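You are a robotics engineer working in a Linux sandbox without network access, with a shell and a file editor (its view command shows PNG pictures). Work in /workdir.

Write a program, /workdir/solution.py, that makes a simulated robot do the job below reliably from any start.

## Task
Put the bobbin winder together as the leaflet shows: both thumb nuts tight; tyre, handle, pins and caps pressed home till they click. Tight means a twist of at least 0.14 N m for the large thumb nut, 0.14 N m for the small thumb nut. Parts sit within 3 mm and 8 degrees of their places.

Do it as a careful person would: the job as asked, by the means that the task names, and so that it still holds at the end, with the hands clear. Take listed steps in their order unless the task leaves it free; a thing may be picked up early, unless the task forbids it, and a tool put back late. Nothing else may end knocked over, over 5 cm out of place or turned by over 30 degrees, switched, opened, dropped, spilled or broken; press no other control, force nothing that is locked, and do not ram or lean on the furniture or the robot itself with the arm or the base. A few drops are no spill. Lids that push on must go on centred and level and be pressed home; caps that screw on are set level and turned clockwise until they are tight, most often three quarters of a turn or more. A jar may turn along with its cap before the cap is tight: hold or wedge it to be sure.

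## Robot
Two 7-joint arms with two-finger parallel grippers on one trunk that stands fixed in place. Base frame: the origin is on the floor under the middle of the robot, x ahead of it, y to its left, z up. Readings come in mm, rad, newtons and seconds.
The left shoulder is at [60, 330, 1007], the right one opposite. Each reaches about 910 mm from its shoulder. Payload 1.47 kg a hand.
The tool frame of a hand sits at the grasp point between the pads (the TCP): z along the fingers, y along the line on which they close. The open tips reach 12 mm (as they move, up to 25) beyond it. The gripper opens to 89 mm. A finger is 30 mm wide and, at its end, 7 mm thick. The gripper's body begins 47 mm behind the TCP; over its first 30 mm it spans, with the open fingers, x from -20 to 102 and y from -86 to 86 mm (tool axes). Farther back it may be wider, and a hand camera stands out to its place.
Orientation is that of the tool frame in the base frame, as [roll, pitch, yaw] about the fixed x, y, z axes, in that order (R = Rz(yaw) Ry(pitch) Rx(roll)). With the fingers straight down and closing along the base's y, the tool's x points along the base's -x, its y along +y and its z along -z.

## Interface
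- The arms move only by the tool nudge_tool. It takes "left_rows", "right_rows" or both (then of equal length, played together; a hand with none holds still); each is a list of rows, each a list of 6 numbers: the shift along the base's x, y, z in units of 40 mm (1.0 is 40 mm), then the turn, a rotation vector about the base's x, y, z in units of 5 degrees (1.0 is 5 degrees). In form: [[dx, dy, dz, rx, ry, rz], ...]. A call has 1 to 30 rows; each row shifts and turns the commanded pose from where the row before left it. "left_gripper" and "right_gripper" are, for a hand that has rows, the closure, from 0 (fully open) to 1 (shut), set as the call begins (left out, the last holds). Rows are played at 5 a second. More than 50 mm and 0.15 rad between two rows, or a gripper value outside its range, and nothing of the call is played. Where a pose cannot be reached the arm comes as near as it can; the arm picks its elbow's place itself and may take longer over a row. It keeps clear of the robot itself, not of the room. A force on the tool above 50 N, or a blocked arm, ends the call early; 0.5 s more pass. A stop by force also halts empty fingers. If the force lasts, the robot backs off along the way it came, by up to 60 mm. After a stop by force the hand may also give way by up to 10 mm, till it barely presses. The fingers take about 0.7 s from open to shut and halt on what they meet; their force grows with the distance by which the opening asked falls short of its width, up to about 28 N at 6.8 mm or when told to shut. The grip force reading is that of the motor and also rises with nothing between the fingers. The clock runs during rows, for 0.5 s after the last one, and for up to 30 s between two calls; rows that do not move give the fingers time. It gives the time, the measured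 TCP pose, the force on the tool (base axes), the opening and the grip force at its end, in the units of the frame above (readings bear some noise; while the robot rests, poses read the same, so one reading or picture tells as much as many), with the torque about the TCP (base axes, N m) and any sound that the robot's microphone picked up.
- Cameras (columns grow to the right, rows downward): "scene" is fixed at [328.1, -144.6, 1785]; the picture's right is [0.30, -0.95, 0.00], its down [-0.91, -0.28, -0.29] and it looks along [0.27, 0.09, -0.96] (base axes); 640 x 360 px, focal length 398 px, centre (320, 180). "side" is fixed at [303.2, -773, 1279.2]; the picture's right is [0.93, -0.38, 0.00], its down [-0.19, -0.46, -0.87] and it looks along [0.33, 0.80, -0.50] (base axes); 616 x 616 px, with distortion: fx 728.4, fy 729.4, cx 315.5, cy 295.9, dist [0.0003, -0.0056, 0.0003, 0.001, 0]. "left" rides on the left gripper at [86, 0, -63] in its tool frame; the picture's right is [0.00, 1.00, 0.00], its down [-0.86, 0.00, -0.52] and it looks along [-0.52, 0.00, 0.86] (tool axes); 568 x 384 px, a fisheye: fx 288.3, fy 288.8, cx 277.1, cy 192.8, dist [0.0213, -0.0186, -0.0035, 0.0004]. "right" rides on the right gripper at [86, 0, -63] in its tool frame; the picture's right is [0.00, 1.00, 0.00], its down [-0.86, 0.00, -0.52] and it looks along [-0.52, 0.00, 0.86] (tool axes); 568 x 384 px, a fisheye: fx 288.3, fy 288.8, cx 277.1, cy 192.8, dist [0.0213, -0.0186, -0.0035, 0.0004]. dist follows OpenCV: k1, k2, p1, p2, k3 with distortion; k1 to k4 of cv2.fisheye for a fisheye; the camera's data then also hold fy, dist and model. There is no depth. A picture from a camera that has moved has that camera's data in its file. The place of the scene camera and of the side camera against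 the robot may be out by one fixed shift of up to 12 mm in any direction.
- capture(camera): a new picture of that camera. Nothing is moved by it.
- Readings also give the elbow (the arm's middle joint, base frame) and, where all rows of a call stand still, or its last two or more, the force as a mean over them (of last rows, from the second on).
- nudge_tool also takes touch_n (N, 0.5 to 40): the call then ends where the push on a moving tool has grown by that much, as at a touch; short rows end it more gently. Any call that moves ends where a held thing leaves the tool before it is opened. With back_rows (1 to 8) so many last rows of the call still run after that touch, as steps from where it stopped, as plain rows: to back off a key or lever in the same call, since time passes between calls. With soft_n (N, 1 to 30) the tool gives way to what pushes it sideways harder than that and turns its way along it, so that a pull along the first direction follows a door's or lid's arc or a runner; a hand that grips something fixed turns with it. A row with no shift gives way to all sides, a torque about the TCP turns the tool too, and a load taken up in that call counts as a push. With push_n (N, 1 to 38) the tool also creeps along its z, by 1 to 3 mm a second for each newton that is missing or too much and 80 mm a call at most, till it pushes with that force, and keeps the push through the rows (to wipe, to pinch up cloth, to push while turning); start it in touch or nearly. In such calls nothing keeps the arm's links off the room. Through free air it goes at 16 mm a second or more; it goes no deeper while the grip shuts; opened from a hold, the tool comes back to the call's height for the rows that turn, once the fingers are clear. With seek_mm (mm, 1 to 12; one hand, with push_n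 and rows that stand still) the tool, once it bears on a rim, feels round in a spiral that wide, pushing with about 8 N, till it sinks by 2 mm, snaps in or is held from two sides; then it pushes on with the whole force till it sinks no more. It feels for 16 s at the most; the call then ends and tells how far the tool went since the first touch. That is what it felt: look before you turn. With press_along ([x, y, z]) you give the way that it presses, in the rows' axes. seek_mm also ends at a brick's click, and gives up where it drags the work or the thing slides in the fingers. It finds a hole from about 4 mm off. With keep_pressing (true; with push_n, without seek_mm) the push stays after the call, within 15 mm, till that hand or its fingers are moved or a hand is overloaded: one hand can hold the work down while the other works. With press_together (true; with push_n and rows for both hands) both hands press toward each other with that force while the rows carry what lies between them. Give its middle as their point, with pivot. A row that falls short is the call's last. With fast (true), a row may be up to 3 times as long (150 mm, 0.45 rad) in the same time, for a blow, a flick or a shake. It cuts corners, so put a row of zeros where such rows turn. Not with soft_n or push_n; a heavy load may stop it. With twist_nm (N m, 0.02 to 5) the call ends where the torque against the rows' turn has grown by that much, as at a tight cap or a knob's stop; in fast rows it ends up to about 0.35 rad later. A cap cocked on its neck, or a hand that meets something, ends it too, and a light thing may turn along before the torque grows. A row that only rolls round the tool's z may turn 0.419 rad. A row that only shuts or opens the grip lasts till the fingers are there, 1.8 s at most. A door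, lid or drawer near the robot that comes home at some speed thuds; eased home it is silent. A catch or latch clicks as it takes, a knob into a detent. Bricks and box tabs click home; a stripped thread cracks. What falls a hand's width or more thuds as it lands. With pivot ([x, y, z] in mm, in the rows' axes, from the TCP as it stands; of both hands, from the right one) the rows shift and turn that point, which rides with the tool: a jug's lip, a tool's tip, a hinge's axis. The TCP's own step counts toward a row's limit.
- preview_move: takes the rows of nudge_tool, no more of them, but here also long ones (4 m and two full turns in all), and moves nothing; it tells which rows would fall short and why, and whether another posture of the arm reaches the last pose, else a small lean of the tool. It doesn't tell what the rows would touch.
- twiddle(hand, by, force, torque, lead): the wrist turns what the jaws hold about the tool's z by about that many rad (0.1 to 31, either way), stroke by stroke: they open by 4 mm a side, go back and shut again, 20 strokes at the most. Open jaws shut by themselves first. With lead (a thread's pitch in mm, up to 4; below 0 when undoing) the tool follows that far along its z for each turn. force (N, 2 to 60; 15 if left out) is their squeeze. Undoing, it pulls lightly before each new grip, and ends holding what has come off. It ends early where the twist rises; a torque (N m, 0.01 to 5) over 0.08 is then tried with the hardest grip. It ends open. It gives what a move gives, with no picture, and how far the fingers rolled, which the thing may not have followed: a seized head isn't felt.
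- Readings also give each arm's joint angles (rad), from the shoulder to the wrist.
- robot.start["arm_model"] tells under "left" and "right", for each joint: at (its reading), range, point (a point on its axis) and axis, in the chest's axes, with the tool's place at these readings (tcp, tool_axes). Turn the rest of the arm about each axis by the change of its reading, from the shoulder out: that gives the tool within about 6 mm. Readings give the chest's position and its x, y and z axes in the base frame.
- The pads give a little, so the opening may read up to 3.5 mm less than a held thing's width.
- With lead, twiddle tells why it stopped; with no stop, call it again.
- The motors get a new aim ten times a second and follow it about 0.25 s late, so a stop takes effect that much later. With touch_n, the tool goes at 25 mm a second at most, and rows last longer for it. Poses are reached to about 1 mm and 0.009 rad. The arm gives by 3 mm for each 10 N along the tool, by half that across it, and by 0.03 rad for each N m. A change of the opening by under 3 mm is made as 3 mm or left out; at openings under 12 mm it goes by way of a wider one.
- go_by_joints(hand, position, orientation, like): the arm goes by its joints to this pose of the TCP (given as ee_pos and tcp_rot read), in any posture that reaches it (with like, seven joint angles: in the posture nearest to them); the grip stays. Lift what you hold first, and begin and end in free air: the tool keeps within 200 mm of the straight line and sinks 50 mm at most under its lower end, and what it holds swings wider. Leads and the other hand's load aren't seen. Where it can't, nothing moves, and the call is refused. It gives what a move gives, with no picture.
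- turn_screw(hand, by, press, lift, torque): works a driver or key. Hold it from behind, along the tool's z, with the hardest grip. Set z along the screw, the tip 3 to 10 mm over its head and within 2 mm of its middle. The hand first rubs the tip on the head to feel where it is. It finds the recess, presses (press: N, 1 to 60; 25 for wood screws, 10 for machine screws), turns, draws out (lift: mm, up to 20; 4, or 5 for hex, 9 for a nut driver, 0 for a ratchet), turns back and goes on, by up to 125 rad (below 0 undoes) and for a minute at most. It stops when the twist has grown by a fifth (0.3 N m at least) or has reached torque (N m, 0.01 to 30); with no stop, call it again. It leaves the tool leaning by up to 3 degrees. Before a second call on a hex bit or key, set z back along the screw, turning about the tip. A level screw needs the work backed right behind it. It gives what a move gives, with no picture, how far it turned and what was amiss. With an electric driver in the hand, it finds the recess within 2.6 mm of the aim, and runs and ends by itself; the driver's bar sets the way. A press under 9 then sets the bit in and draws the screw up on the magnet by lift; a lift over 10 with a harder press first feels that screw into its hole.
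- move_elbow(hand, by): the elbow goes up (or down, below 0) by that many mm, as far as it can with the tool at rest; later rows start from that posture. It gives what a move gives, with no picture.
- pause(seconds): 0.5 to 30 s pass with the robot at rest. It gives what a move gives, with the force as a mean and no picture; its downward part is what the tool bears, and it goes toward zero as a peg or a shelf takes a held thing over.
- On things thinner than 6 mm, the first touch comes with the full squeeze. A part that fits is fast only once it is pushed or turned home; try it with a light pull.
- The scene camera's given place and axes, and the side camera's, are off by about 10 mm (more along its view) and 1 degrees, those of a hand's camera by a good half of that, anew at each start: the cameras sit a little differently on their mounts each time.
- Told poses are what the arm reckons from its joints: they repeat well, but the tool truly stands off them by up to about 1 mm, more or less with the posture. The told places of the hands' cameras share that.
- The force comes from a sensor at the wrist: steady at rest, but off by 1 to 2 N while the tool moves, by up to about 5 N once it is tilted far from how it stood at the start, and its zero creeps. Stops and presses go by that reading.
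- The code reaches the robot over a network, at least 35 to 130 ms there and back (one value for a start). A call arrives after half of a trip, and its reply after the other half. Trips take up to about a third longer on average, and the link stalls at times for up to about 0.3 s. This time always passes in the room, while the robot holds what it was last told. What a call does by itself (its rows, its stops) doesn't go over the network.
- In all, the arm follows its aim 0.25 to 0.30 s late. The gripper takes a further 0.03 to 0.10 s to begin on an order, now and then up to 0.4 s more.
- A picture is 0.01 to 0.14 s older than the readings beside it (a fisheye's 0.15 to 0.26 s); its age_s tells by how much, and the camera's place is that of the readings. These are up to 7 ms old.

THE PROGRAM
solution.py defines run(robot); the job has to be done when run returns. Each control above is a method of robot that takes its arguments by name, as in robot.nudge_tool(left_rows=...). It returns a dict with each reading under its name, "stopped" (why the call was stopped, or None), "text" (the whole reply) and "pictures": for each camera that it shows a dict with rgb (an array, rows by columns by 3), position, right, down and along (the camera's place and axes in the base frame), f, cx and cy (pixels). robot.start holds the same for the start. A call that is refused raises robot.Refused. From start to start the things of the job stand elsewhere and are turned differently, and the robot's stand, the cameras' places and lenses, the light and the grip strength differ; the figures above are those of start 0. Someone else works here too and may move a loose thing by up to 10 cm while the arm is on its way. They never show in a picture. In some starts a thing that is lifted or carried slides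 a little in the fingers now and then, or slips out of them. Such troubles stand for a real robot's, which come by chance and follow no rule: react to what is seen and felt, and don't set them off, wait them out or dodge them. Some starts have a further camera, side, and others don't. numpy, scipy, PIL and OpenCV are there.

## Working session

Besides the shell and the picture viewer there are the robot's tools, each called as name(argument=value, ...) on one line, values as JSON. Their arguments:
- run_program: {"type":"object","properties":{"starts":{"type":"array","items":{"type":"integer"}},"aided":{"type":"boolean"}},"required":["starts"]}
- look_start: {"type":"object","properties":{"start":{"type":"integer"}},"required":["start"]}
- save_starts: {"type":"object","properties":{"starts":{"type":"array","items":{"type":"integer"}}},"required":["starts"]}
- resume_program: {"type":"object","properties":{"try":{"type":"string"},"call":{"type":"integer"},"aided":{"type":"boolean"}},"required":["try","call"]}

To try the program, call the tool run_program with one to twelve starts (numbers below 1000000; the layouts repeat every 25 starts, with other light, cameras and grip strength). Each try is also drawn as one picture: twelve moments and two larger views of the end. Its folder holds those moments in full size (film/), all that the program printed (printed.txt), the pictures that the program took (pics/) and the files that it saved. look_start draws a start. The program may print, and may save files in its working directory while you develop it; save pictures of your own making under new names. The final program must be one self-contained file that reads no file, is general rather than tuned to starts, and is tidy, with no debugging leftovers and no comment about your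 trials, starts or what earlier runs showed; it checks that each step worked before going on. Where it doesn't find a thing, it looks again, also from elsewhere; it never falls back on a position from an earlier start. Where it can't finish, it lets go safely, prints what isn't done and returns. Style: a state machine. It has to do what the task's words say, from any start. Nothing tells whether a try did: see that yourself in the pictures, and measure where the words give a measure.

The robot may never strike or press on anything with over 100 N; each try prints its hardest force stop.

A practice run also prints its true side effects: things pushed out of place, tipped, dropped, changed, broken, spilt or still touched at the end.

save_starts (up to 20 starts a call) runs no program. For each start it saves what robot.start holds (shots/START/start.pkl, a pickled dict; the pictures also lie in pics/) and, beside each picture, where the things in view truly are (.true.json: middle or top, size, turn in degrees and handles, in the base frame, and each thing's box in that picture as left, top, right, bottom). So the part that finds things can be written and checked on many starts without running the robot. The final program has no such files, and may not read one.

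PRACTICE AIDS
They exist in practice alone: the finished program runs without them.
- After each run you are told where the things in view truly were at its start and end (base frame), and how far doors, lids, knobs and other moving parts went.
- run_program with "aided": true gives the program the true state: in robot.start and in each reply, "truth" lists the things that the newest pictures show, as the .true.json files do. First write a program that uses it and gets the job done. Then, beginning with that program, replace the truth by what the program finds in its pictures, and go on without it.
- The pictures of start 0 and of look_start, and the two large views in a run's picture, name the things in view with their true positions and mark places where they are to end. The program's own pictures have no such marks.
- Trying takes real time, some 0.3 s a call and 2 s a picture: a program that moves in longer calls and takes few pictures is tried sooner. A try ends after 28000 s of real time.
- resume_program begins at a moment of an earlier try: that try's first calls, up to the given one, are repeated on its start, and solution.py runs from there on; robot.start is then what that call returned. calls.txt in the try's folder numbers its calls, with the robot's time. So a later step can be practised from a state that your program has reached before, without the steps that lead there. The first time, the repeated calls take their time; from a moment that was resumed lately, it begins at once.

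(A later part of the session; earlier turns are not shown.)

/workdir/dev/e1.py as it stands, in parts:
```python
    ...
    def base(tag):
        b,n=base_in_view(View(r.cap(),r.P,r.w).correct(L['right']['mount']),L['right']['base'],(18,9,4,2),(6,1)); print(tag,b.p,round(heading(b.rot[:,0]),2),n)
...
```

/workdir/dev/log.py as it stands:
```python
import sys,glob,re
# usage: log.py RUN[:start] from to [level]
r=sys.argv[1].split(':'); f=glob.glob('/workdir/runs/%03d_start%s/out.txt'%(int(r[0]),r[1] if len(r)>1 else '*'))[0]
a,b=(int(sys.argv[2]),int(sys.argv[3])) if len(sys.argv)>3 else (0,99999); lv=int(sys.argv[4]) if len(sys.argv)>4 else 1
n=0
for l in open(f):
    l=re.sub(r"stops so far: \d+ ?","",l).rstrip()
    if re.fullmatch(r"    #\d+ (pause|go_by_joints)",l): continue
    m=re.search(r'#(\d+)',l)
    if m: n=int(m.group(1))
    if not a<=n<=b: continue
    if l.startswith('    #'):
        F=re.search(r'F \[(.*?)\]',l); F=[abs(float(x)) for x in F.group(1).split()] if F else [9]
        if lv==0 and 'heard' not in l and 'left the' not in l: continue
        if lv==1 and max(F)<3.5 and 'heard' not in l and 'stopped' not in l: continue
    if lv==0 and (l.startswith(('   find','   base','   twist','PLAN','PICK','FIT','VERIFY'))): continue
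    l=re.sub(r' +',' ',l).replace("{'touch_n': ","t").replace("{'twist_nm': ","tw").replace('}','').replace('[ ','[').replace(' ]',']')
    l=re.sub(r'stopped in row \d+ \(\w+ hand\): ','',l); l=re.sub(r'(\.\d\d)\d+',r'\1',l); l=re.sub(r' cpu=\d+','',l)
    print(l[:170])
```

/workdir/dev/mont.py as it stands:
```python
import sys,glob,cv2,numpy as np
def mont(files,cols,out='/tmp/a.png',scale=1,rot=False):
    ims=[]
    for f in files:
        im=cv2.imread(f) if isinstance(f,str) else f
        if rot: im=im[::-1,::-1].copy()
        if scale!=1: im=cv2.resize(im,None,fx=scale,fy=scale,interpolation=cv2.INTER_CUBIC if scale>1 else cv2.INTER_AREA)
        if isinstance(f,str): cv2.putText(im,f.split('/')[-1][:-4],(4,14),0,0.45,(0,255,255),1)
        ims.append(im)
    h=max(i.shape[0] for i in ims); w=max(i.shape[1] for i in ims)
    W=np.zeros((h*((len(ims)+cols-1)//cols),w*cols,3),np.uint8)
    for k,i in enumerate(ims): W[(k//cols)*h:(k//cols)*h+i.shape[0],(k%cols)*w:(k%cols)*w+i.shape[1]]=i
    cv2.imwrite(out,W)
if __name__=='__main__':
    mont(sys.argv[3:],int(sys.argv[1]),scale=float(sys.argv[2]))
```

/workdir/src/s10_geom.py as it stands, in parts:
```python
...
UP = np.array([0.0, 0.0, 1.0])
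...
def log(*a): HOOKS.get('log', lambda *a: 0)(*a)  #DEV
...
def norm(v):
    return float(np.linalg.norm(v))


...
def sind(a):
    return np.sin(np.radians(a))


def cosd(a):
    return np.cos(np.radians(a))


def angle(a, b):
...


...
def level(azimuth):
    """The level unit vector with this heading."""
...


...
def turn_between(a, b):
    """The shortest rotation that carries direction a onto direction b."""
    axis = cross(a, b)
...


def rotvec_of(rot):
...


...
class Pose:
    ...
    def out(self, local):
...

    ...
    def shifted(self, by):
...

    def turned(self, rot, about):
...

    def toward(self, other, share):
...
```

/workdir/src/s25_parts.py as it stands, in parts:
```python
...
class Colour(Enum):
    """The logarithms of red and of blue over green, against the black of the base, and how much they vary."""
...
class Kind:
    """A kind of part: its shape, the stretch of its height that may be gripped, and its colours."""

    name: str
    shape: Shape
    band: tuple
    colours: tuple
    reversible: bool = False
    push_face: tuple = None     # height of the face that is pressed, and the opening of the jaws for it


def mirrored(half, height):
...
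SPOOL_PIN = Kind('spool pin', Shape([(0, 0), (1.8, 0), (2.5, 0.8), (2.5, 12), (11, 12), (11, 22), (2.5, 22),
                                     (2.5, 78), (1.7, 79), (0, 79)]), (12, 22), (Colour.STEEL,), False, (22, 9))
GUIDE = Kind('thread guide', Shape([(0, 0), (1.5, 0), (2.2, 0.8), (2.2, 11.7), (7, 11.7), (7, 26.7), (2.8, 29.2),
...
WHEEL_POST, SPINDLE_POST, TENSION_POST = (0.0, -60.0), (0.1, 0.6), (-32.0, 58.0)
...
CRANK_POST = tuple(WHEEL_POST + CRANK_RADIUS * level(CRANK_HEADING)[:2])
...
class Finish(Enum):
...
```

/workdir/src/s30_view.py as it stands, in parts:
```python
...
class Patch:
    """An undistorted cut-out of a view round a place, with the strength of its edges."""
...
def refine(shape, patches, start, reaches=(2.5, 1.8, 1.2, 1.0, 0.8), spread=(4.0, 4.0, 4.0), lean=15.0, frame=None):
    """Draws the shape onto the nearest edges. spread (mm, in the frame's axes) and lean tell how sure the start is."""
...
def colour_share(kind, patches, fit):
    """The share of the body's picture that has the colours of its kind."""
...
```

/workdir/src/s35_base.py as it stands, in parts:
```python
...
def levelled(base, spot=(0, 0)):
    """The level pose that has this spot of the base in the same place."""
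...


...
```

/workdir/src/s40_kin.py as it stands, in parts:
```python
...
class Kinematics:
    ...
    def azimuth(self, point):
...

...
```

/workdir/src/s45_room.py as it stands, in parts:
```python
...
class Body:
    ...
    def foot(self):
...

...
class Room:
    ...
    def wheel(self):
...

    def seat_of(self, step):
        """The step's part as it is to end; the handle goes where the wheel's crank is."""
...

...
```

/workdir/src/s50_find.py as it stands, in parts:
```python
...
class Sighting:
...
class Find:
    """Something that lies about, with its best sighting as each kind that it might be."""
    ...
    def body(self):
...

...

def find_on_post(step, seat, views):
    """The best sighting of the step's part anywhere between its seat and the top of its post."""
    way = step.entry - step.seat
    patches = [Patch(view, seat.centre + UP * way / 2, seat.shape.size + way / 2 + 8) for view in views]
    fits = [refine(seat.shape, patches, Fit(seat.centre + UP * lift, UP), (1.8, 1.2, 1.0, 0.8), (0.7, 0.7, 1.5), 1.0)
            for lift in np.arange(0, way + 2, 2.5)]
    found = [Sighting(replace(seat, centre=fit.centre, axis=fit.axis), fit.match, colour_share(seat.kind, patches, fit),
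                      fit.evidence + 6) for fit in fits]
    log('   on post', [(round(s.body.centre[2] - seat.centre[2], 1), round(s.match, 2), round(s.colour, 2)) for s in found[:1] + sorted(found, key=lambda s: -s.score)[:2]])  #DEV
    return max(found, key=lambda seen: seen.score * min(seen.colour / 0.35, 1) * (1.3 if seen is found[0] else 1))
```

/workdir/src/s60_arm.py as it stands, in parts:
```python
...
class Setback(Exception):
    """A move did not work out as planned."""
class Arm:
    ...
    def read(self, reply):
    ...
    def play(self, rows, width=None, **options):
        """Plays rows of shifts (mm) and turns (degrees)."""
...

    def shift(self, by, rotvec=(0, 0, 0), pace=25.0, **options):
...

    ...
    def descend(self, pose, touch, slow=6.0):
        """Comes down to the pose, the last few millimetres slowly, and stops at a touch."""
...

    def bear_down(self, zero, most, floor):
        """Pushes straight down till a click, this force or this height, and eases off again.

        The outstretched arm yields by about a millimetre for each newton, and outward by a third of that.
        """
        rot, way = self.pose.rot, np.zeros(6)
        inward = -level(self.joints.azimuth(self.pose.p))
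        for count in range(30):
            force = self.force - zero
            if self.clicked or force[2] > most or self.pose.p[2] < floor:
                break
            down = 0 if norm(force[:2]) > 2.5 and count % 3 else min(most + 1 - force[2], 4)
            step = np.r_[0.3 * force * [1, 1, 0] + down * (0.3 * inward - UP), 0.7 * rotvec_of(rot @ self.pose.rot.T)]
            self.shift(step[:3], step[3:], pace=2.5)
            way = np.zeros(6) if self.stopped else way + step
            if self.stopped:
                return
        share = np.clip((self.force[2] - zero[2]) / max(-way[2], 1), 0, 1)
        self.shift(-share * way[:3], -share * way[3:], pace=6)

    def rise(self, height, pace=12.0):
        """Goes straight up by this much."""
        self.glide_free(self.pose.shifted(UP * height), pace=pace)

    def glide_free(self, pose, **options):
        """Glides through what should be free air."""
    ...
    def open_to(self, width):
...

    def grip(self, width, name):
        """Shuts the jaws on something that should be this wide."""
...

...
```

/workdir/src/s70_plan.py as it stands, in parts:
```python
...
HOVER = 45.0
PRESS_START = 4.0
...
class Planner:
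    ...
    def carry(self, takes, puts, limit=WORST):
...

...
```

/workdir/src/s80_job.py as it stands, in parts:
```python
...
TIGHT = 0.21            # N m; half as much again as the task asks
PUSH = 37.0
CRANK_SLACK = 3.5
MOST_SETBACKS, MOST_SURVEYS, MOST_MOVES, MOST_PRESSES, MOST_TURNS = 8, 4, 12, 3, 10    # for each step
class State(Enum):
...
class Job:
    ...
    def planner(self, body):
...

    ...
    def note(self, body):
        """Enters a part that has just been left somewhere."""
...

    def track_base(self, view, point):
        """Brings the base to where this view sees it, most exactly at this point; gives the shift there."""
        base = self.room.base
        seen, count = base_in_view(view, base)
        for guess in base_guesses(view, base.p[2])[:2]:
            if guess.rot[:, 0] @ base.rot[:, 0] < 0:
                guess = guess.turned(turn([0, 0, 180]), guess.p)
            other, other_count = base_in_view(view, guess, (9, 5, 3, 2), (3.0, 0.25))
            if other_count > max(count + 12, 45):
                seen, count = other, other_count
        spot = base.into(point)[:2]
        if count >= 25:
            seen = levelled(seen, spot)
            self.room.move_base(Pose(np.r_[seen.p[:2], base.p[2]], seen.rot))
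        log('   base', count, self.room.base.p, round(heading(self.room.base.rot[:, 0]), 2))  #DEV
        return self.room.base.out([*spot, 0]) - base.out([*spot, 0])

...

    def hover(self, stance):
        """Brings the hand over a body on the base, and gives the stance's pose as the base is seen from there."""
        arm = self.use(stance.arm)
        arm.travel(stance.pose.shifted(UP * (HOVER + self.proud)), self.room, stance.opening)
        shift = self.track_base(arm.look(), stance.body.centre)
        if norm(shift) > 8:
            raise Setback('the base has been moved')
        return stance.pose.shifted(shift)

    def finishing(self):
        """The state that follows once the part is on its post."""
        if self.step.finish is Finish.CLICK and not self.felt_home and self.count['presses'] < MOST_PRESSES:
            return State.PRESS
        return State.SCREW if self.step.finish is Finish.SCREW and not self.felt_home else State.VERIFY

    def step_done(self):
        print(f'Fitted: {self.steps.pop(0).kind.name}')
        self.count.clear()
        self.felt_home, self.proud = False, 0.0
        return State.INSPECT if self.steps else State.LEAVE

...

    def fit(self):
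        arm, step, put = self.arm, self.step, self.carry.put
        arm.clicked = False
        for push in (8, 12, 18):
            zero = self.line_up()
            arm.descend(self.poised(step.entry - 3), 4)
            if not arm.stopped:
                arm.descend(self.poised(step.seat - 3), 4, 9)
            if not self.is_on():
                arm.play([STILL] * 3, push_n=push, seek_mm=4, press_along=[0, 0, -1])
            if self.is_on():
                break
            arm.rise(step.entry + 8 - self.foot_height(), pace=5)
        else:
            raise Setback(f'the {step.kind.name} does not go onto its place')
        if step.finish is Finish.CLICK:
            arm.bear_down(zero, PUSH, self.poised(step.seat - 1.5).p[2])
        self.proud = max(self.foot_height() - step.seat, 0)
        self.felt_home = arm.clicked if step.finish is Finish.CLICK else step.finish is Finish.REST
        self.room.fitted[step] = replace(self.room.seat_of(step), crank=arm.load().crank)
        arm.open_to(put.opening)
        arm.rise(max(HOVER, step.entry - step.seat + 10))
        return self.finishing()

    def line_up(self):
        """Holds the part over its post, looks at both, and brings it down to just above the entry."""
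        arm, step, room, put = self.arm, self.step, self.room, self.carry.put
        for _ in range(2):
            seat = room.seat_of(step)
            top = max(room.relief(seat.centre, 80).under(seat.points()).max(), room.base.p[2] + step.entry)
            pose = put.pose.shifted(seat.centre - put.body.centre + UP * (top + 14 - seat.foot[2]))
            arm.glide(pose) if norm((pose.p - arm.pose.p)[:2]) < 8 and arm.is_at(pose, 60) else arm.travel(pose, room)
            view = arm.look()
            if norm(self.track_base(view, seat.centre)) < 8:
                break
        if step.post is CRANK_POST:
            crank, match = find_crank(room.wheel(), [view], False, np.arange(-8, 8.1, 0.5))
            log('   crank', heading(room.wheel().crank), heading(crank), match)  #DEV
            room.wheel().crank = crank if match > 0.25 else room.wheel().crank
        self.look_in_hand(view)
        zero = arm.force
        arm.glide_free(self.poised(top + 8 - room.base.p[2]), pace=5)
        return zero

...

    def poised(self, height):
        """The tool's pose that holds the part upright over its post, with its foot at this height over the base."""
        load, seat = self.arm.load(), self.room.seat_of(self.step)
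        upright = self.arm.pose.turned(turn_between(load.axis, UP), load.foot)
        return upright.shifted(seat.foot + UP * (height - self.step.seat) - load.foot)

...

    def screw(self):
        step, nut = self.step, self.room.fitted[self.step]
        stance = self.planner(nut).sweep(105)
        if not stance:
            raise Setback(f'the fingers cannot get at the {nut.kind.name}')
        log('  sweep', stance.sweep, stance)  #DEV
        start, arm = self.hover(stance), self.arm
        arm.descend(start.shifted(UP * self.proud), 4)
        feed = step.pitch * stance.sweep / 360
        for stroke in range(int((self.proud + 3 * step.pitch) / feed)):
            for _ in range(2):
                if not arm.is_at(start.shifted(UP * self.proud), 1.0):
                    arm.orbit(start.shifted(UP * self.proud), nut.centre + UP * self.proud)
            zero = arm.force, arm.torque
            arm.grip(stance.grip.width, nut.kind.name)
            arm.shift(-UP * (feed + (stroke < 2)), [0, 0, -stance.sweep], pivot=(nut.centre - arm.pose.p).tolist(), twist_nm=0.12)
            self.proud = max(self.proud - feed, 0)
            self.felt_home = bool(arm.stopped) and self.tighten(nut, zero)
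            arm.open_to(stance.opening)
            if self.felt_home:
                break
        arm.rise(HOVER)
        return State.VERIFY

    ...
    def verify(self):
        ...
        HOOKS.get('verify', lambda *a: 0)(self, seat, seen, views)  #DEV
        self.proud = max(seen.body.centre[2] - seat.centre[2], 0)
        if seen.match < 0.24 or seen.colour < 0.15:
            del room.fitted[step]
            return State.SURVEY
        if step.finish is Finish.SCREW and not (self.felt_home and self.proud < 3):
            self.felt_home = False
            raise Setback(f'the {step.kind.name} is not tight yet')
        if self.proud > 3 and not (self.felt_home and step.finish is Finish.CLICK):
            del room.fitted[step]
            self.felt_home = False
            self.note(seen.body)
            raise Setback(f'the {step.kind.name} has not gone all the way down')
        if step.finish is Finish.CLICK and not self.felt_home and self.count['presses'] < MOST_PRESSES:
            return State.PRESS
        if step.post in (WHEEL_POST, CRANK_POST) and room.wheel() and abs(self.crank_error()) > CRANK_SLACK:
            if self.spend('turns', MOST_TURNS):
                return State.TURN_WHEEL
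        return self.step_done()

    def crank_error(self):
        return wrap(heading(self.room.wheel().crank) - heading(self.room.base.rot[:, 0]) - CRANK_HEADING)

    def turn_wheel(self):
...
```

```bash
cd /workdir/runs/021_start4/v && ls | tr '\n' ' '; python /workdir/dev/mont.py 3 0.9 1003.png 1014.png 1033.png 1046.png 1070.png 1074.png; sed -n '/^FIT #1007/,/^PRESS #1043/p' ../out.txt | cut -c1-150; python -c "
import cv2,numpy as np
a=cv2.imread('/tmp/a.png');b=cv2.imread('../fits.png');print(a.shape,b.shape)
b=b[:170]; W=max(a.shape[1],b.shape[1]); pad=lambda i:np.pad(i,((0,0),(0,W-i.shape[1]),(0,0)))
cv2.imwrite('/tmp/a.png',np.vstack([pad(a),pad(b)]))"
```

```text
0965.png 0984.png 0987.png 0992.png 0998.png 1003.png 1013.png 1033.png 1046.png 1057.png 1068.png 1074.png FIT #1007 thread guide t=1496 cpu=3
   base 47 [736.4   -9.97 755.95] 0.13
   held [-0.04 -0.33 -0.13] 0.7 m 0.37 slid [ 0.18 -0.28 -0.14] 1.3 m 0.37
    #1015 foot [40.4 39.8 15.2] F [ 0.2  0.6 -1.8] w 13.6 {'touch_n': 6} 
    #1016 foot [39.2 39.7  9.5] F [ 0.2  0.2 -1.7] w 13.6 {'touch_n': 4} 
    #1017 foot [39.9 39.5  9.5] F [-3.1  1.6  1.7] w 13.6 {'touch_n': 6} 
    #1018 foot [40.8 39.3  7.6] F [ 0.8  0.4 -1.6] w 13.6 {'touch_n': 4} stopped in row 5 (left hand): TOUCH
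    #1019 foot [38.5 39.7  2.5] F [-0.8 -0.4  7.2] w 13.6 {'push_n': 8} the left tool went since the first touch: [-3.2, 0.1, -5.4]
    #1020 foot [38.5 39.6  2.5] F [-1.4  0.  10. ] w 13.6  
    #1021 foot [38.2 39.5  1.6] F [ 1.2 -0.2 12.1] w 13.6  
    #1022 foot [38.2 39.6  1.6] F [ 0.1  0.  15.6] w 13.6  
    #1023 foot [38.1 39.6 -1.2] F [ 0.5  0.2 17.2] w 13.6  
PRESS #1027 thread guide t=1537 cpu=4
  press [l l25 to0 y0 top o0 c0.5]
    #1029 tcp [ 15.9  42.9 101.7] F [ 0.   0.3 -2. ] w 0.0  
   base 71 [736.33  -9.94 755.95] 0.07
    #1034 tcp [43.7 38.7 82.2] F [ 0.   0.3 -1.6] w 0.0 {'touch_n': 6} 
    #1035 tcp [45.  37.7 77.8] F [ 0.9  0.5 -0.5] w 0.0 {'touch_n': 4} stopped in row 9 (left hand): TOUCH
    #1037 tcp [44.4 38.3 78. ] F [ 3.1 -0.9  5.2] w 0.0  
    #1039 tcp [46.2 37.7 74.7] F [ 4.5 -1.5  4.9] w 0.0  
PRESS #1043 thread guide t=1557 cpu=5
(998, 1476, 3) (170, 1700, 3)[ WARN:0@0.014] global loadsave.cpp:275 findDecoder imread_('1014.png'): can't open/read file: check file path/integrity
Traceback (most recent call last):
  File "/workdir/dev/mont.py", line 15, in <module>
    mont(sys.argv[3:],int(sys.argv[1]),scale=float(sys.argv[2]))
    ~~~~^^^^^^^^^^^^^^^^^^^^^^^^^^^^^^^^^^^^^^^^^^^^^^^^^^^^^^^^
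  File "/workdir/dev/mont.py", line 7, in mont
    if scale!=1: im=cv2.resize(im,None,fx=scale,fy=scale,interpolation=cv2.INTER_CUBIC if scale>1 else cv2.INTER_AREA)
                    ~~~~~~~~~~^^^^^^^^^^^^^^^^^^^^^^^^^^^^^^^^^^^^^^^^^^^^^^^^^^^^^^^^^^^^^^^^^^^^^^^^^^^^^^^^^^^^^^^^
cv2.error: OpenCV(4.12.0) /io/opencv/modules/imgproc/src/resize.cpp:4208: error: (-215:Assertion failed) !ssize.empty() in function 'resize'
```

View /tmp/a.png

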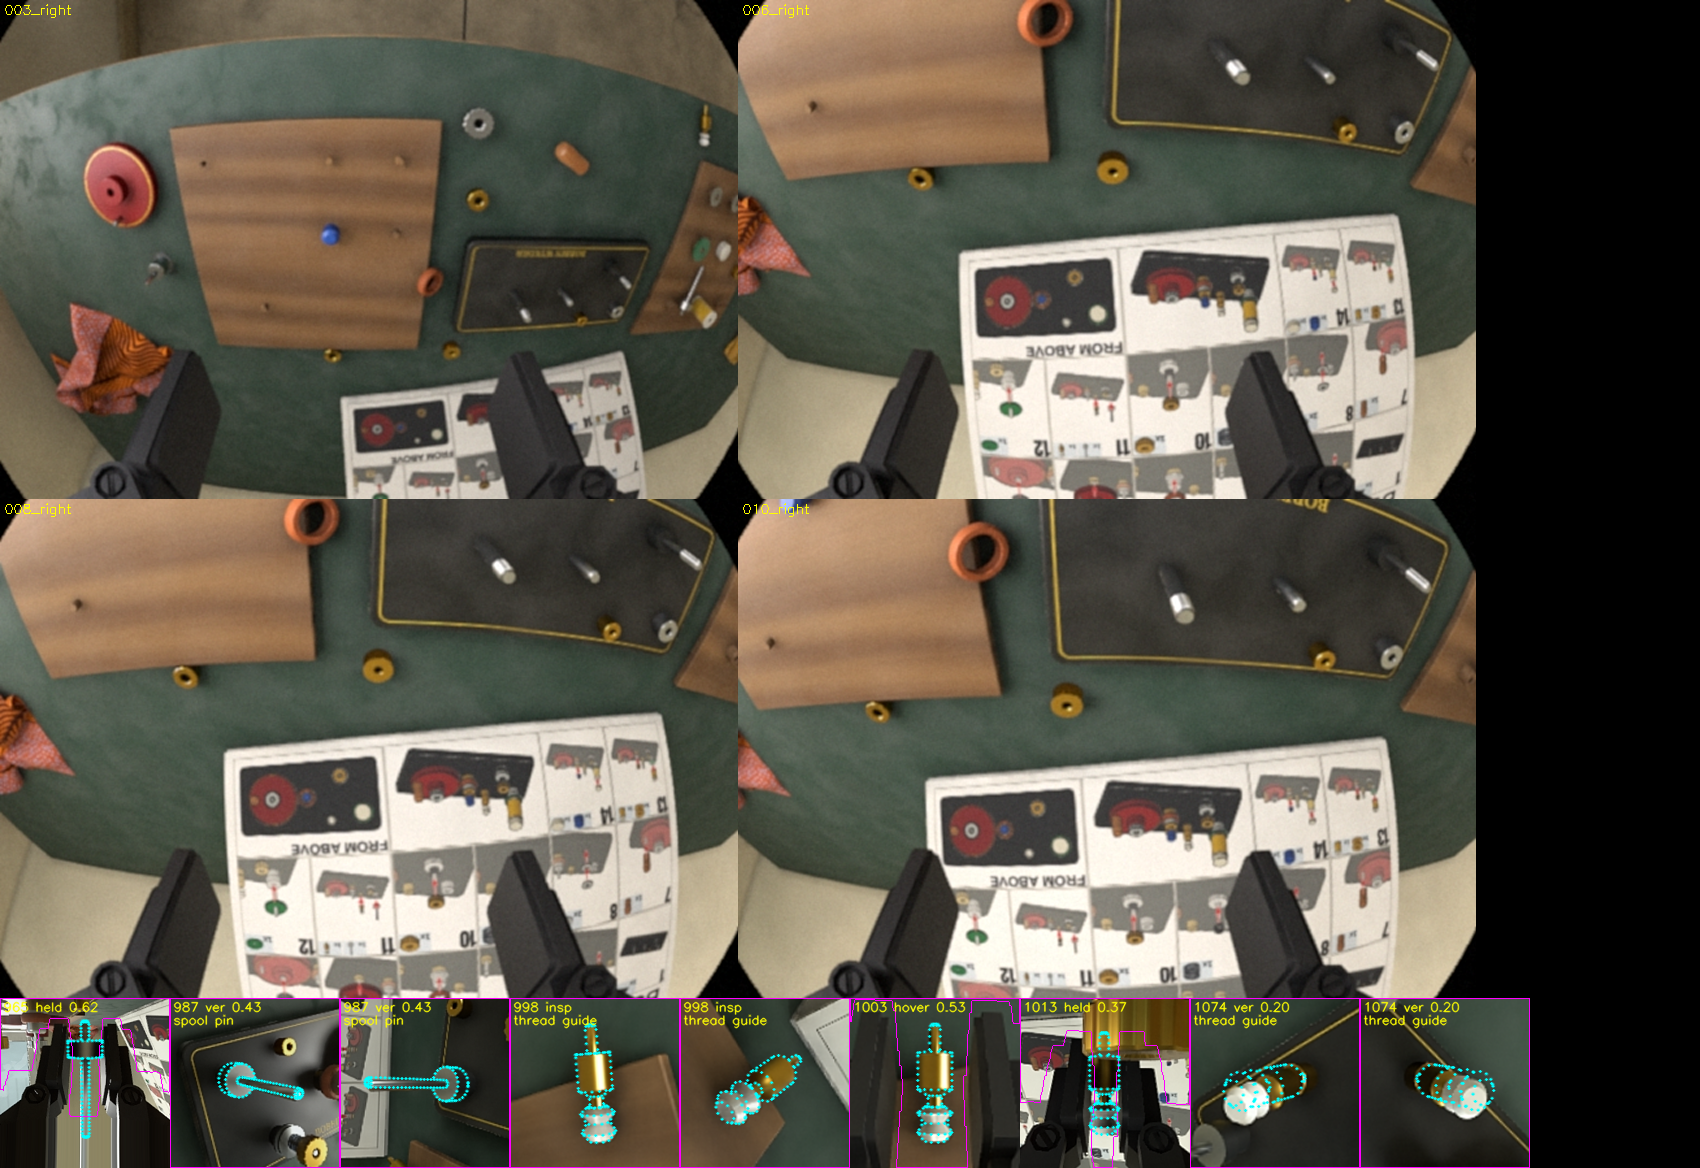

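```bash
cd /workdir && python - <<'E'
s=open('src/s60_arm.py').read()
old=s[s.index("    def bear_down"):s.index("    def rise(self")]
s=s.replace(old,'''    def bear_down(self, zero, most, floor, anchor=None):
        """Pushes down till a click, this force or this height, and eases off again.

        The outstretched arm yields by about a millimetre for each newton, and outward by a third of that. The tool
        gives way to side forces, so that the push stays straight, or else keeps near the anchor.
        """
        rot, way = self.pose.rot, np.zeros(6)
        inward = -level(self.joints.azimuth(self.pose.p))
        for count in range(30):
            force = self.force - zero
            if self.clicked or force[2] > most or self.pose.p[2] < floor:
                break
            down = 0 if norm(force[:2]) > 2.5 and count % 3 else min(most + 1 - force[2], 4 if force[2] > 1.5 else 2.5)
            move = 0.3 * force * [1, 1, 0] + down * (0.3 * inward * (force[2] > 1.5) - UP)
            if anchor is not None and force[2] > 3:
                move += np.clip(0.8 * (anchor - self.pose.p), -2, 2) * [1, 1, 0]
            step = np.r_[move, 0.7 * rotvec_of(rot @ self.pose.rot.T)]
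            self.shift(step[:3], step[3:], pace=2.5)
            if self.stopped:
                return
            way += step
        share = np.clip((self.force[2] - zero[2]) / max(-way[2], 1), 0, 1)
        if share * way[2] < -1.5:
            self.shift(-share * way[:3], -share * way[3:], pace=6)

''')
open('src/s60_arm.py','w').write(s)

s=open('src/s25_parts.py').read()
s=s.replace("    push_face: tuple = None     # height of the face that is pressed, and the opening of the jaws for it\n","""    push_face: tuple = None     # height of the face that is pressed, and the opening of the jaws for it
    stem: float = 0.0           # width of a stem above that face, by which the jaws keep the part upright
""")
s=s.replace("(Colour.STEEL,), False, (22, 9))","(Colour.STEEL,), False, (22, 14), 5)")
open('src/s25_parts.py','w').write(s)

s=open('src/s50_find.py').read()
old=s[s.index("def find_on_post"):]
s=s.replace(old,'''def find_on_post(step, seat, views):
    """The best sighting of the step's part anywhere between its seat and the top of its post."""
    way = step.entry - step.seat
    patches = [Patch(view, seat.centre + UP * way / 2, seat.shape.size + way / 2 + 8) for view in views]
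    fits = [refine(seat.shape, patches, Fit(seat.centre + UP * lift, UP), (1.8, 1.2, 1.0, 0.8), (0.7, 0.7, 1.5), 1.0)
            for lift in np.arange(0, way + 2, 2.5)]
    if step.finish is Finish.CLICK:
        axes = [level(yaw) * sind(tilt) + UP * cosd(tilt) for tilt in (4, 8) for yaw in range(0, 360, 45)]
        fits += [refine(seat.shape, patches, Fit(seat.foot + UP * 4 + axis * seat.shape.height / 2, axis),
                        (1.8, 1.2, 1.0, 0.8), (1.0, 1.0, 1.5), 2.0) for axis in axes]
    found = [Sighting(replace(seat, centre=fit.centre, axis=fit.axis), fit.match, colour_share(seat.kind, patches, fit),
                      fit.evidence + 6) for fit in fits]
    log('   on post', [(round(s.body.centre[2] - seat.centre[2], 1), round(angle(s.body.axis, UP)), round(s.match, 2), round(s.colour, 2)) for s in found[:1] + sorted(found, key=lambda s: -s.score)[:1]])  #DEV
    return max(found, key=lambda seen: seen.score * min(seen.colour / 0.35, 1) * (1.3 if seen is found[0] else 1))
''')
open('src/s50_find.py','w').write(s)

s=open('src/s80_job.py').read()
old=s[s.index("    def fit(self):"):s.index("    def line_up")]
s=s.replace(old,'''    def fit(self):
        arm, step = self.arm, self.step
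        arm.clicked = False
        for reach in (1.5, 2.8):
            zero = self.line_up()
            if self.thread_on(zero, reach):
                break
        else:
            raise Setback(f'the {step.kind.name} does not go onto its place')
        arm.descend(self.poised(step.seat - 3, False), 4, 9)
        if step.finish is Finish.CLICK:
            arm.bear_down(zero, HELD_PUSH, self.poised(step.seat - 1.5).p[2])
        elif step.finish is Finish.REST and self.foot_height() > step.seat + 2.5:
            arm.bear_down(zero, LIGHT_PUSH, self.poised(step.seat + 1).p[2])
        self.proud = max(self.foot_height() - step.seat, 0)
        self.felt_home = arm.clicked if step.finish is Finish.CLICK else step.finish is Finish.REST and self.proud < 4
        self.room.fitted[step] = replace(self.room.seat_of(step), crank=arm.load().crank)
        arm.open_to(self.carry.put.opening)
        arm.rise(HOVER)
        return self.finishing()

    def thread_on(self, zero, reach):
        """Dabs the part at its post, then at places round it, and tells whether it has found its way on."""
        arm, entry = self.arm, self.step.entry
        rim = entry
        for offset in [np.zeros(3)] + [reach * level(yaw) for yaw in range(0, 360, 360 // int(4 * reach))]:
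            arm.glide_free(self.poised(rim + 3).shifted(offset), pace=5)
            arm.descend(self.poised(entry - 4).shifted(offset), 4, 8)
            rim = max(rim, self.foot_height())
            if arm.stopped:
                arm.bear_down(zero, LIGHT_PUSH, self.poised(entry - 3.5).p[2])
            if arm.clicked or self.foot_height() < max(rim - 3.5, entry - 2.8):
                return True
            arm.shift(UP * (rim + 3 - self.foot_height()), pace=5)
        return False

''')
old=s[s.index("    def poised"):s.index("    def screw")]
s=s.replace(old,'''    def poised(self, height, centred=True):
        """The tool's pose that holds the part upright with its foot this high over the base, by default at its post."""
        load, seat = self.arm.load(), self.room.seat_of(self.step)
        upright = self.arm.pose.turned(turn_between(load.axis, UP), load.foot)
        return upright.shifted((seat.foot + UP * (height - self.step.seat) - load.foot) * [centred, centred, 1])

    def foot_height(self):
        return self.arm.load().foot[2] - self.room.base.p[2]

    def press(self):
        self.count['presses'] += 1
        seat, seen = self.room.fitted[self.step], self.target.body
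        stance = self.planner(seat).press()
        if not stance:
            raise Setback(f'the fingers cannot get at the {seat.kind.name}')
        log('  press', stance)  #DEV
        askew = (seen.axis - UP) * seat.kind.push_face[0] * [1, 1, 0]
        home = self.hover(stance).shifted(-UP * PRESS_START)
        arm, anchor = self.arm, home.p
        arm.clicked, zero = False, arm.force
        arm.glide_free(arm.pose.shifted(askew))
        arm.descend(home.shifted(askew - UP * 3), 4, self.proud + 8)
        if seat.kind.stem:
            arm.shift(UP * 1.5)
            arm.grip(seat.kind.stem, seat.kind.name)
            closing, anchor = arm.pose.rot[:, 1], None
            arm.shift(np.zeros(3), closing * (rotvec_of(turn_between(seen.axis, UP)) @ closing),
                      pivot=(seen.foot - arm.pose.p).tolist())
        arm.bear_down(zero, PUSH, home.p[2] - 3, anchor)
        self.felt_home, self.proud = arm.clicked, 0.0
        arm.open_to(stance.opening)
        arm.rise(HOVER)
        return State.VERIFY

''')
old=s[s.index("    def finishing"):s.index("    def step_done")]
s=s.replace(old,'''    def finishing(self):
        """The state that follows once the part is on its post."""
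        return State.SCREW if self.step.finish is Finish.SCREW and not self.felt_home else State.VERIFY

''')
s=s.replace("PUSH = 37.0\n","LIGHT_PUSH, HELD_PUSH, PUSH = 7.0, 24.0, 37.0\n")
old=s[s.index("        if self.proud > 3 and not (self.felt_home and"):s.index("        if step.post in (WHEEL_POST, CRANK_POST) and room.wheel() and abs")]
s=s.replace(old,'''        if step.finish is Finish.CLICK and not self.felt_home and self.count['presses'] < MOST_PRESSES:
            self.target = Find({step.kind: seen})
            return State.PRESS
        if self.proud > 3 and not (self.felt_home and step.finish is Finish.CLICK):
            del room.fitted[step]
            self.felt_home = False
            self.count['presses'] = 0
            self.note(seen.body)
            raise Setback(f'the {step.kind.name} has not gone all the way down')
''')
s=s.replace('''        if count >= 25:
            seen = levelled(seen, spot)
''','''        if count >= 45:
            seen = levelled(seen, spot)
            if norm(seen.out([*spot, 0]) - base.out([*spot, 0])) < 2.5:
                seen = base.toward(seen, min((count - 30) / 45, 1))
''')
open('src/s80_job.py','w').write(s)
E
cat > solution.py <<'E'
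import sys; sys.path.insert(0,'/workdir/dev')
from harness import *
import s80_job; s80_job.HELD_PUSH=6
def run(robot): play(robot,(18,4),959,until=lambda j,s:s in(State.RECOVER,State.SURVEY))
E
```

```text
(no output)
```

resume_program(try="runs/018_start4", call=959)

```text
start 4: the program ran to its end; ended at 1479 s after 38 calls; force stops 0; side effects: none; picture: runs/022_start4/film.png
truly, at the start (base frame, mm): brass spacer middle [698.0, -404.0, 753.0], turned -134.0 degrees; brass spacer middle [525.0, -239.0, 745.0], turned 9.0 degrees; bobbin spindle middle [564.0, -132.0, 761.0], turned -35.0 degrees; brass bobbin middle [584.0, -469.0, 746.0], turned -96.0 degrees; drive wheel middle [803.0, -390.0, 761.0], turned 39.0 degrees; tension disc middle [602.0, 180.0, 758.0], turned -90.0 degrees; tension disc middle [602.0, 240.0, 758.0], turned -90.0 degrees; tension spring middle [532.0, 229.0, 746.0], turned 179.0 degrees; felt pad middle [677.0, 195.0, 758.0], turned -90.0 degrees; cotton spool middle [772.0, 265.0, 769.0], turned -90.0 degrees; rubber tyre middle [559.0, -389.0, 749.0], turned 59.0 degrees; bobbin cap middle [672.0, -260.0, 755.0], turned -90.0 degrees; large thumb nut middle [619.0, -261.0, 755.0], turned 143.0 degrees; crank handle middle [697.0, -202.0, 757.0], turned 128.0 degrees; small thumb nut middle [722.0, 190.0, 754.0], turned -62.0 degrees; spool pin middle [624.0, 457.0, 748.0], turned 9.0 degrees
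truly, at the end (base frame, mm): brass spacer middle [736.0, -9.0, 761.0], turned 32.0 degrees; bobbin spindle middle [736.0, -9.0, 787.0], turned -26.0 degrees; brass bobbin middle [584.0, -469.0, 746.0], turned -96.0 degrees; drive wheel middle [736.0, -69.0, 779.0], turned -88.0 degrees; tension disc middle [704.0, 48.0, 773.0], turned -117.0 degrees; tension disc middle [704.0, 48.0, 768.0], turned -115.0 degrees; tension spring middle [705.0, 48.0, 782.0], turned 149.0 degrees; felt pad middle [677.0, 195.0, 758.0], turned -90.0 degrees; cotton spool middle [772.0, 265.0, 769.0], turned -90.0 degrees; rubber tyre middle [736.0, -9.0, 773.0], turned 123.0 degrees; bobbin cap middle [672.0, -260.0, 755.0], turned -90.0 degrees; large thumb nut middle [737.0, -70.0, 798.0], turned -32.0 degrees; crank handle middle [738.0, -102.0, 796.0], turned 92.0 degrees; small thumb nut middle [704.0, 48.0, 794.0], turned -78.0 degrees; spool pin middle [759.0, 122.0, 762.0], turned -33.0 degrees; spool cap middle [677.0, 265.0, 754.0], turned -90.0 degrees
```

```bash
cd /workdir && python dev/log.py 22 0 9999 1
```

```text
FIT #959 spool pin t=0
 base 31 [736.24 -10.2 755.95] 0.05
 held [0.02 -0.06 -0.22] 0.4 m 0.63 slid [-0. 0.07 -0.12] 1.1 m 0.63
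 #968 foot [29.5 92.2 9.9] F [-0.9 1.6 -1.5] w 21.2 t4 TOUCH
 #973 foot [29.3 92.4 7.8] F [0. 0.8 -1.3] w 21.2 t4 TOUCH
 #975 foot [29.4 92.3 7.8] F [-0.9 1.5 4.6] w 21.2
VERIFY #978 spool pin t=1453
 base 63 [736.35 -10.13 755.95] 0.1
 on post [(1.8, 0, 0.12, 0.81), (4.4, 8, 0.26, 0.82)]
PRESS #986 spool pin t=1463
 press [l l20 to-3 y0 top o14 c0.3]
 base 71 [736.18 -10.02 755.95] 0.07
Setback in PRESS: the fingers did not get hold of the spool pin
RECOVER #997 spool pin t=1479
END t=1479
```

```bash
cd /workdir/runs/022_start4/v && ls | tr '\n' ' '; python /workdir/dev/mont.py 2 1.1 *.png; sed -n '/^FIT/,$p' ../out.txt | cut -c1-150
```

```text
0965.png 0983.png 0986.png 0992.png FIT #959 spool pin t=0 cpu=0
   base 31 [736.24 -10.2  755.95] 0.05
   held [ 0.02 -0.06 -0.22] 0.4 m 0.63 slid [-0.    0.07 -0.12] 1.1 m 0.63
    #968 foot [29.5 92.2  9.9] F [-0.9  1.6 -1.5] w 21.2 {'touch_n': 4} stopped in row 7 (left hand): TOUCH
    #972 foot [29.7 92.4  8.7] F [-1.4  1.5  1.6] w 21.2 {'touch_n': 6} 
    #973 foot [29.3 92.4  7.8] F [ 0.   0.8 -1.3] w 21.2 {'touch_n': 4} stopped in row 5 (left hand): TOUCH
    #975 foot [29.4 92.3  7.8] F [-0.9  1.5  4.6] w 21.2  
VERIFY #978 spool pin t=1453 cpu=1
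    #980 tcp [ 24.8 110.5 137.8] F [ 0.3  1.1 -1.4] w 0.0  
   base 63 [736.35 -10.13 755.95] 0.1
   on post [(1.8, 0, 0.12, 0.81), (4.4, 8, 0.26, 0.82)]
PRESS #986 spool pin t=1463 cpu=1
  press [l l20 to-3 y0 top o14 c0.3]
   base 71 [736.18 -10.02 755.95] 0.07
    #994 tcp [34.1 91.7 60.6] F [-0.1  0.6 -1.4] w 14.0 {'touch_n': 6} 
    #995 tcp [33.8 92.1 47.7] F [ 0.3  0.7 -1.5] w 14.0 {'touch_n': 4} 
    #997 tcp [33.8 92.  49. ] F [ 0.1  0.6 -1.7] w 0.0  
Setback in PRESS: the fingers did not get hold of the spool pin
RECOVER #997 spool pin t=1479 cpu=2
END t=1479 cpu=2
```

View /tmp/a.png

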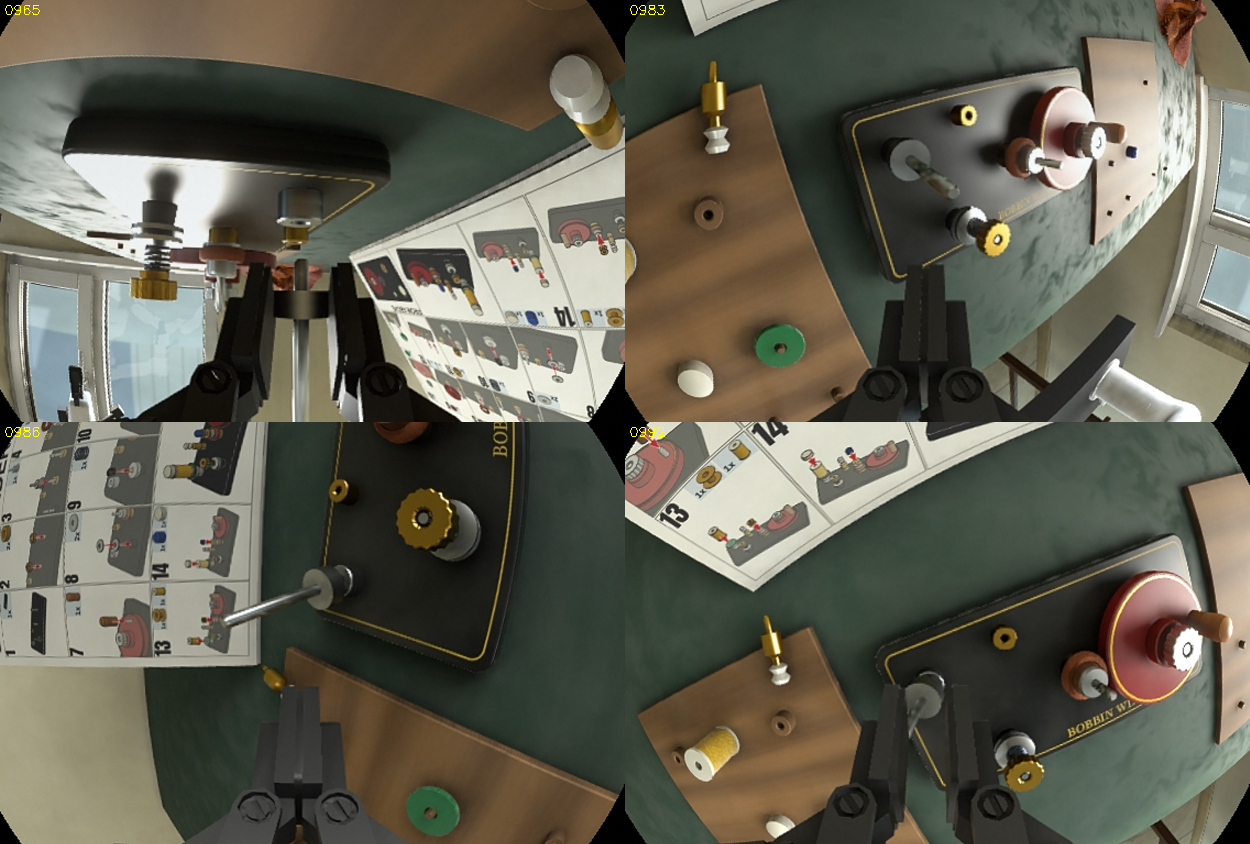

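```bash
cd /workdir && python - <<'E'
s=open('src/s80_job.py').read()
s=s.replace('''        askew = (seen.axis - UP) * seat.kind.push_face[0] * [1, 1, 0]
        home = self.hover(stance).shifted(-UP * PRESS_START)
        arm, anchor = self.arm, home.p
        arm.clicked, zero = False, arm.force
        arm.glide_free(arm.pose.shifted(askew))
        arm.descend(home.shifted(askew - UP * 3), 4, self.proud + 8)
''','''        lean = seen.axis * [1, 1, 0]
        home = self.hover(stance, lean * seat.shape.height).shifted(-UP * PRESS_START)
        arm, anchor = self.arm, home.p
        arm.clicked, zero = False, arm.force
        arm.descend(home.shifted(lean * seat.kind.push_face[0] - UP * 3), 4, self.proud + 8)
''')
s=s.replace("def hover(self, stance):","def hover(self, stance, aside=0):").replace("stance.pose.shifted(UP * (HOVER + self.proud)), self.room, stance.opening","stance.pose.shifted(UP * (HOVER + self.proud) + aside), self.room, stance.opening")
open('src/s80_job.py','w').write(s)
s=open('src/s50_find.py').read()
s=s.replace("for tilt in (4, 8) for yaw in range(0, 360, 45)]","for tilt in (3.5, 7, 10.5) for yaw in range(0, 360, 30)]")
open('src/s50_find.py','w').write(s)
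E
sed -i 's/HELD_PUSH=6/HELD_PUSH=12/' solution.py
```

```text
(no output)
```

resume_program(try="runs/018_start4", call=959)

```text
start 4: the program ran to its end; ended at 1930 s after 397 calls; force stops 0; side effects: none; picture: runs/023_start4/film.png
truly, at the start (base frame, mm): brass spacer middle [698.0, -404.0, 753.0], turned -134.0 degrees; brass spacer middle [525.0, -239.0, 745.0], turned 9.0 degrees; bobbin spindle middle [564.0, -132.0, 761.0], turned -35.0 degrees; brass bobbin middle [584.0, -469.0, 746.0], turned -96.0 degrees; drive wheel middle [803.0, -390.0, 761.0], turned 39.0 degrees; tension disc middle [602.0, 180.0, 758.0], turned -90.0 degrees; tension disc middle [602.0, 240.0, 758.0], turned -90.0 degrees; tension spring middle [532.0, 229.0, 746.0], turned 179.0 degrees; felt pad middle [677.0, 195.0, 758.0], turned -90.0 degrees; cotton spool middle [772.0, 265.0, 769.0], turned -90.0 degrees; rubber tyre middle [559.0, -389.0, 749.0], turned 59.0 degrees; bobbin cap middle [672.0, -260.0, 755.0], turned -90.0 degrees; large thumb nut middle [619.0, -261.0, 755.0], turned 143.0 degrees; crank handle middle [697.0, -202.0, 757.0], turned 128.0 degrees; small thumb nut middle [722.0, 190.0, 754.0], turned -62.0 degrees; spool pin middle [624.0, 457.0, 748.0], turned 9.0 degrees
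truly, at the end (base frame, mm): brass spacer middle [737.0, -9.0, 761.0], turned 32.0 degrees; bobbin spindle middle [737.0, -9.0, 787.0], turned -26.0 degrees; brass bobbin middle [737.0, -9.0, 793.0], turned -58.0 degrees; drive wheel middle [736.0, -69.0, 779.0], turned -88.0 degrees; tension disc middle [704.0, 48.0, 773.0], turned -117.0 degrees; tension disc middle [704.0, 48.0, 768.0], turned -115.0 degrees; tension spring middle [705.0, 48.0, 782.0], turned 149.0 degrees; felt pad middle [766.0, 82.0, 780.0], turned -105.0 degrees; cotton spool middle [766.0, 83.0, 803.0], turned -112.0 degrees; rubber tyre middle [737.0, -9.0, 773.0], turned 123.0 degrees; bobbin cap middle [737.0, -9.0, 808.0], turned -115.0 degrees; large thumb nut middle [737.0, -70.0, 798.0], turned -32.0 degrees; crank handle middle [738.0, -102.0, 796.0], turned 92.0 degrees; small thumb nut middle [704.0, 48.0, 794.0], turned -78.0 degrees; spool pin middle [766.0, 82.0, 795.0], turned 89.0 degrees; spool cap middle [766.0, 82.0, 832.0], turned -105.0 degrees
```

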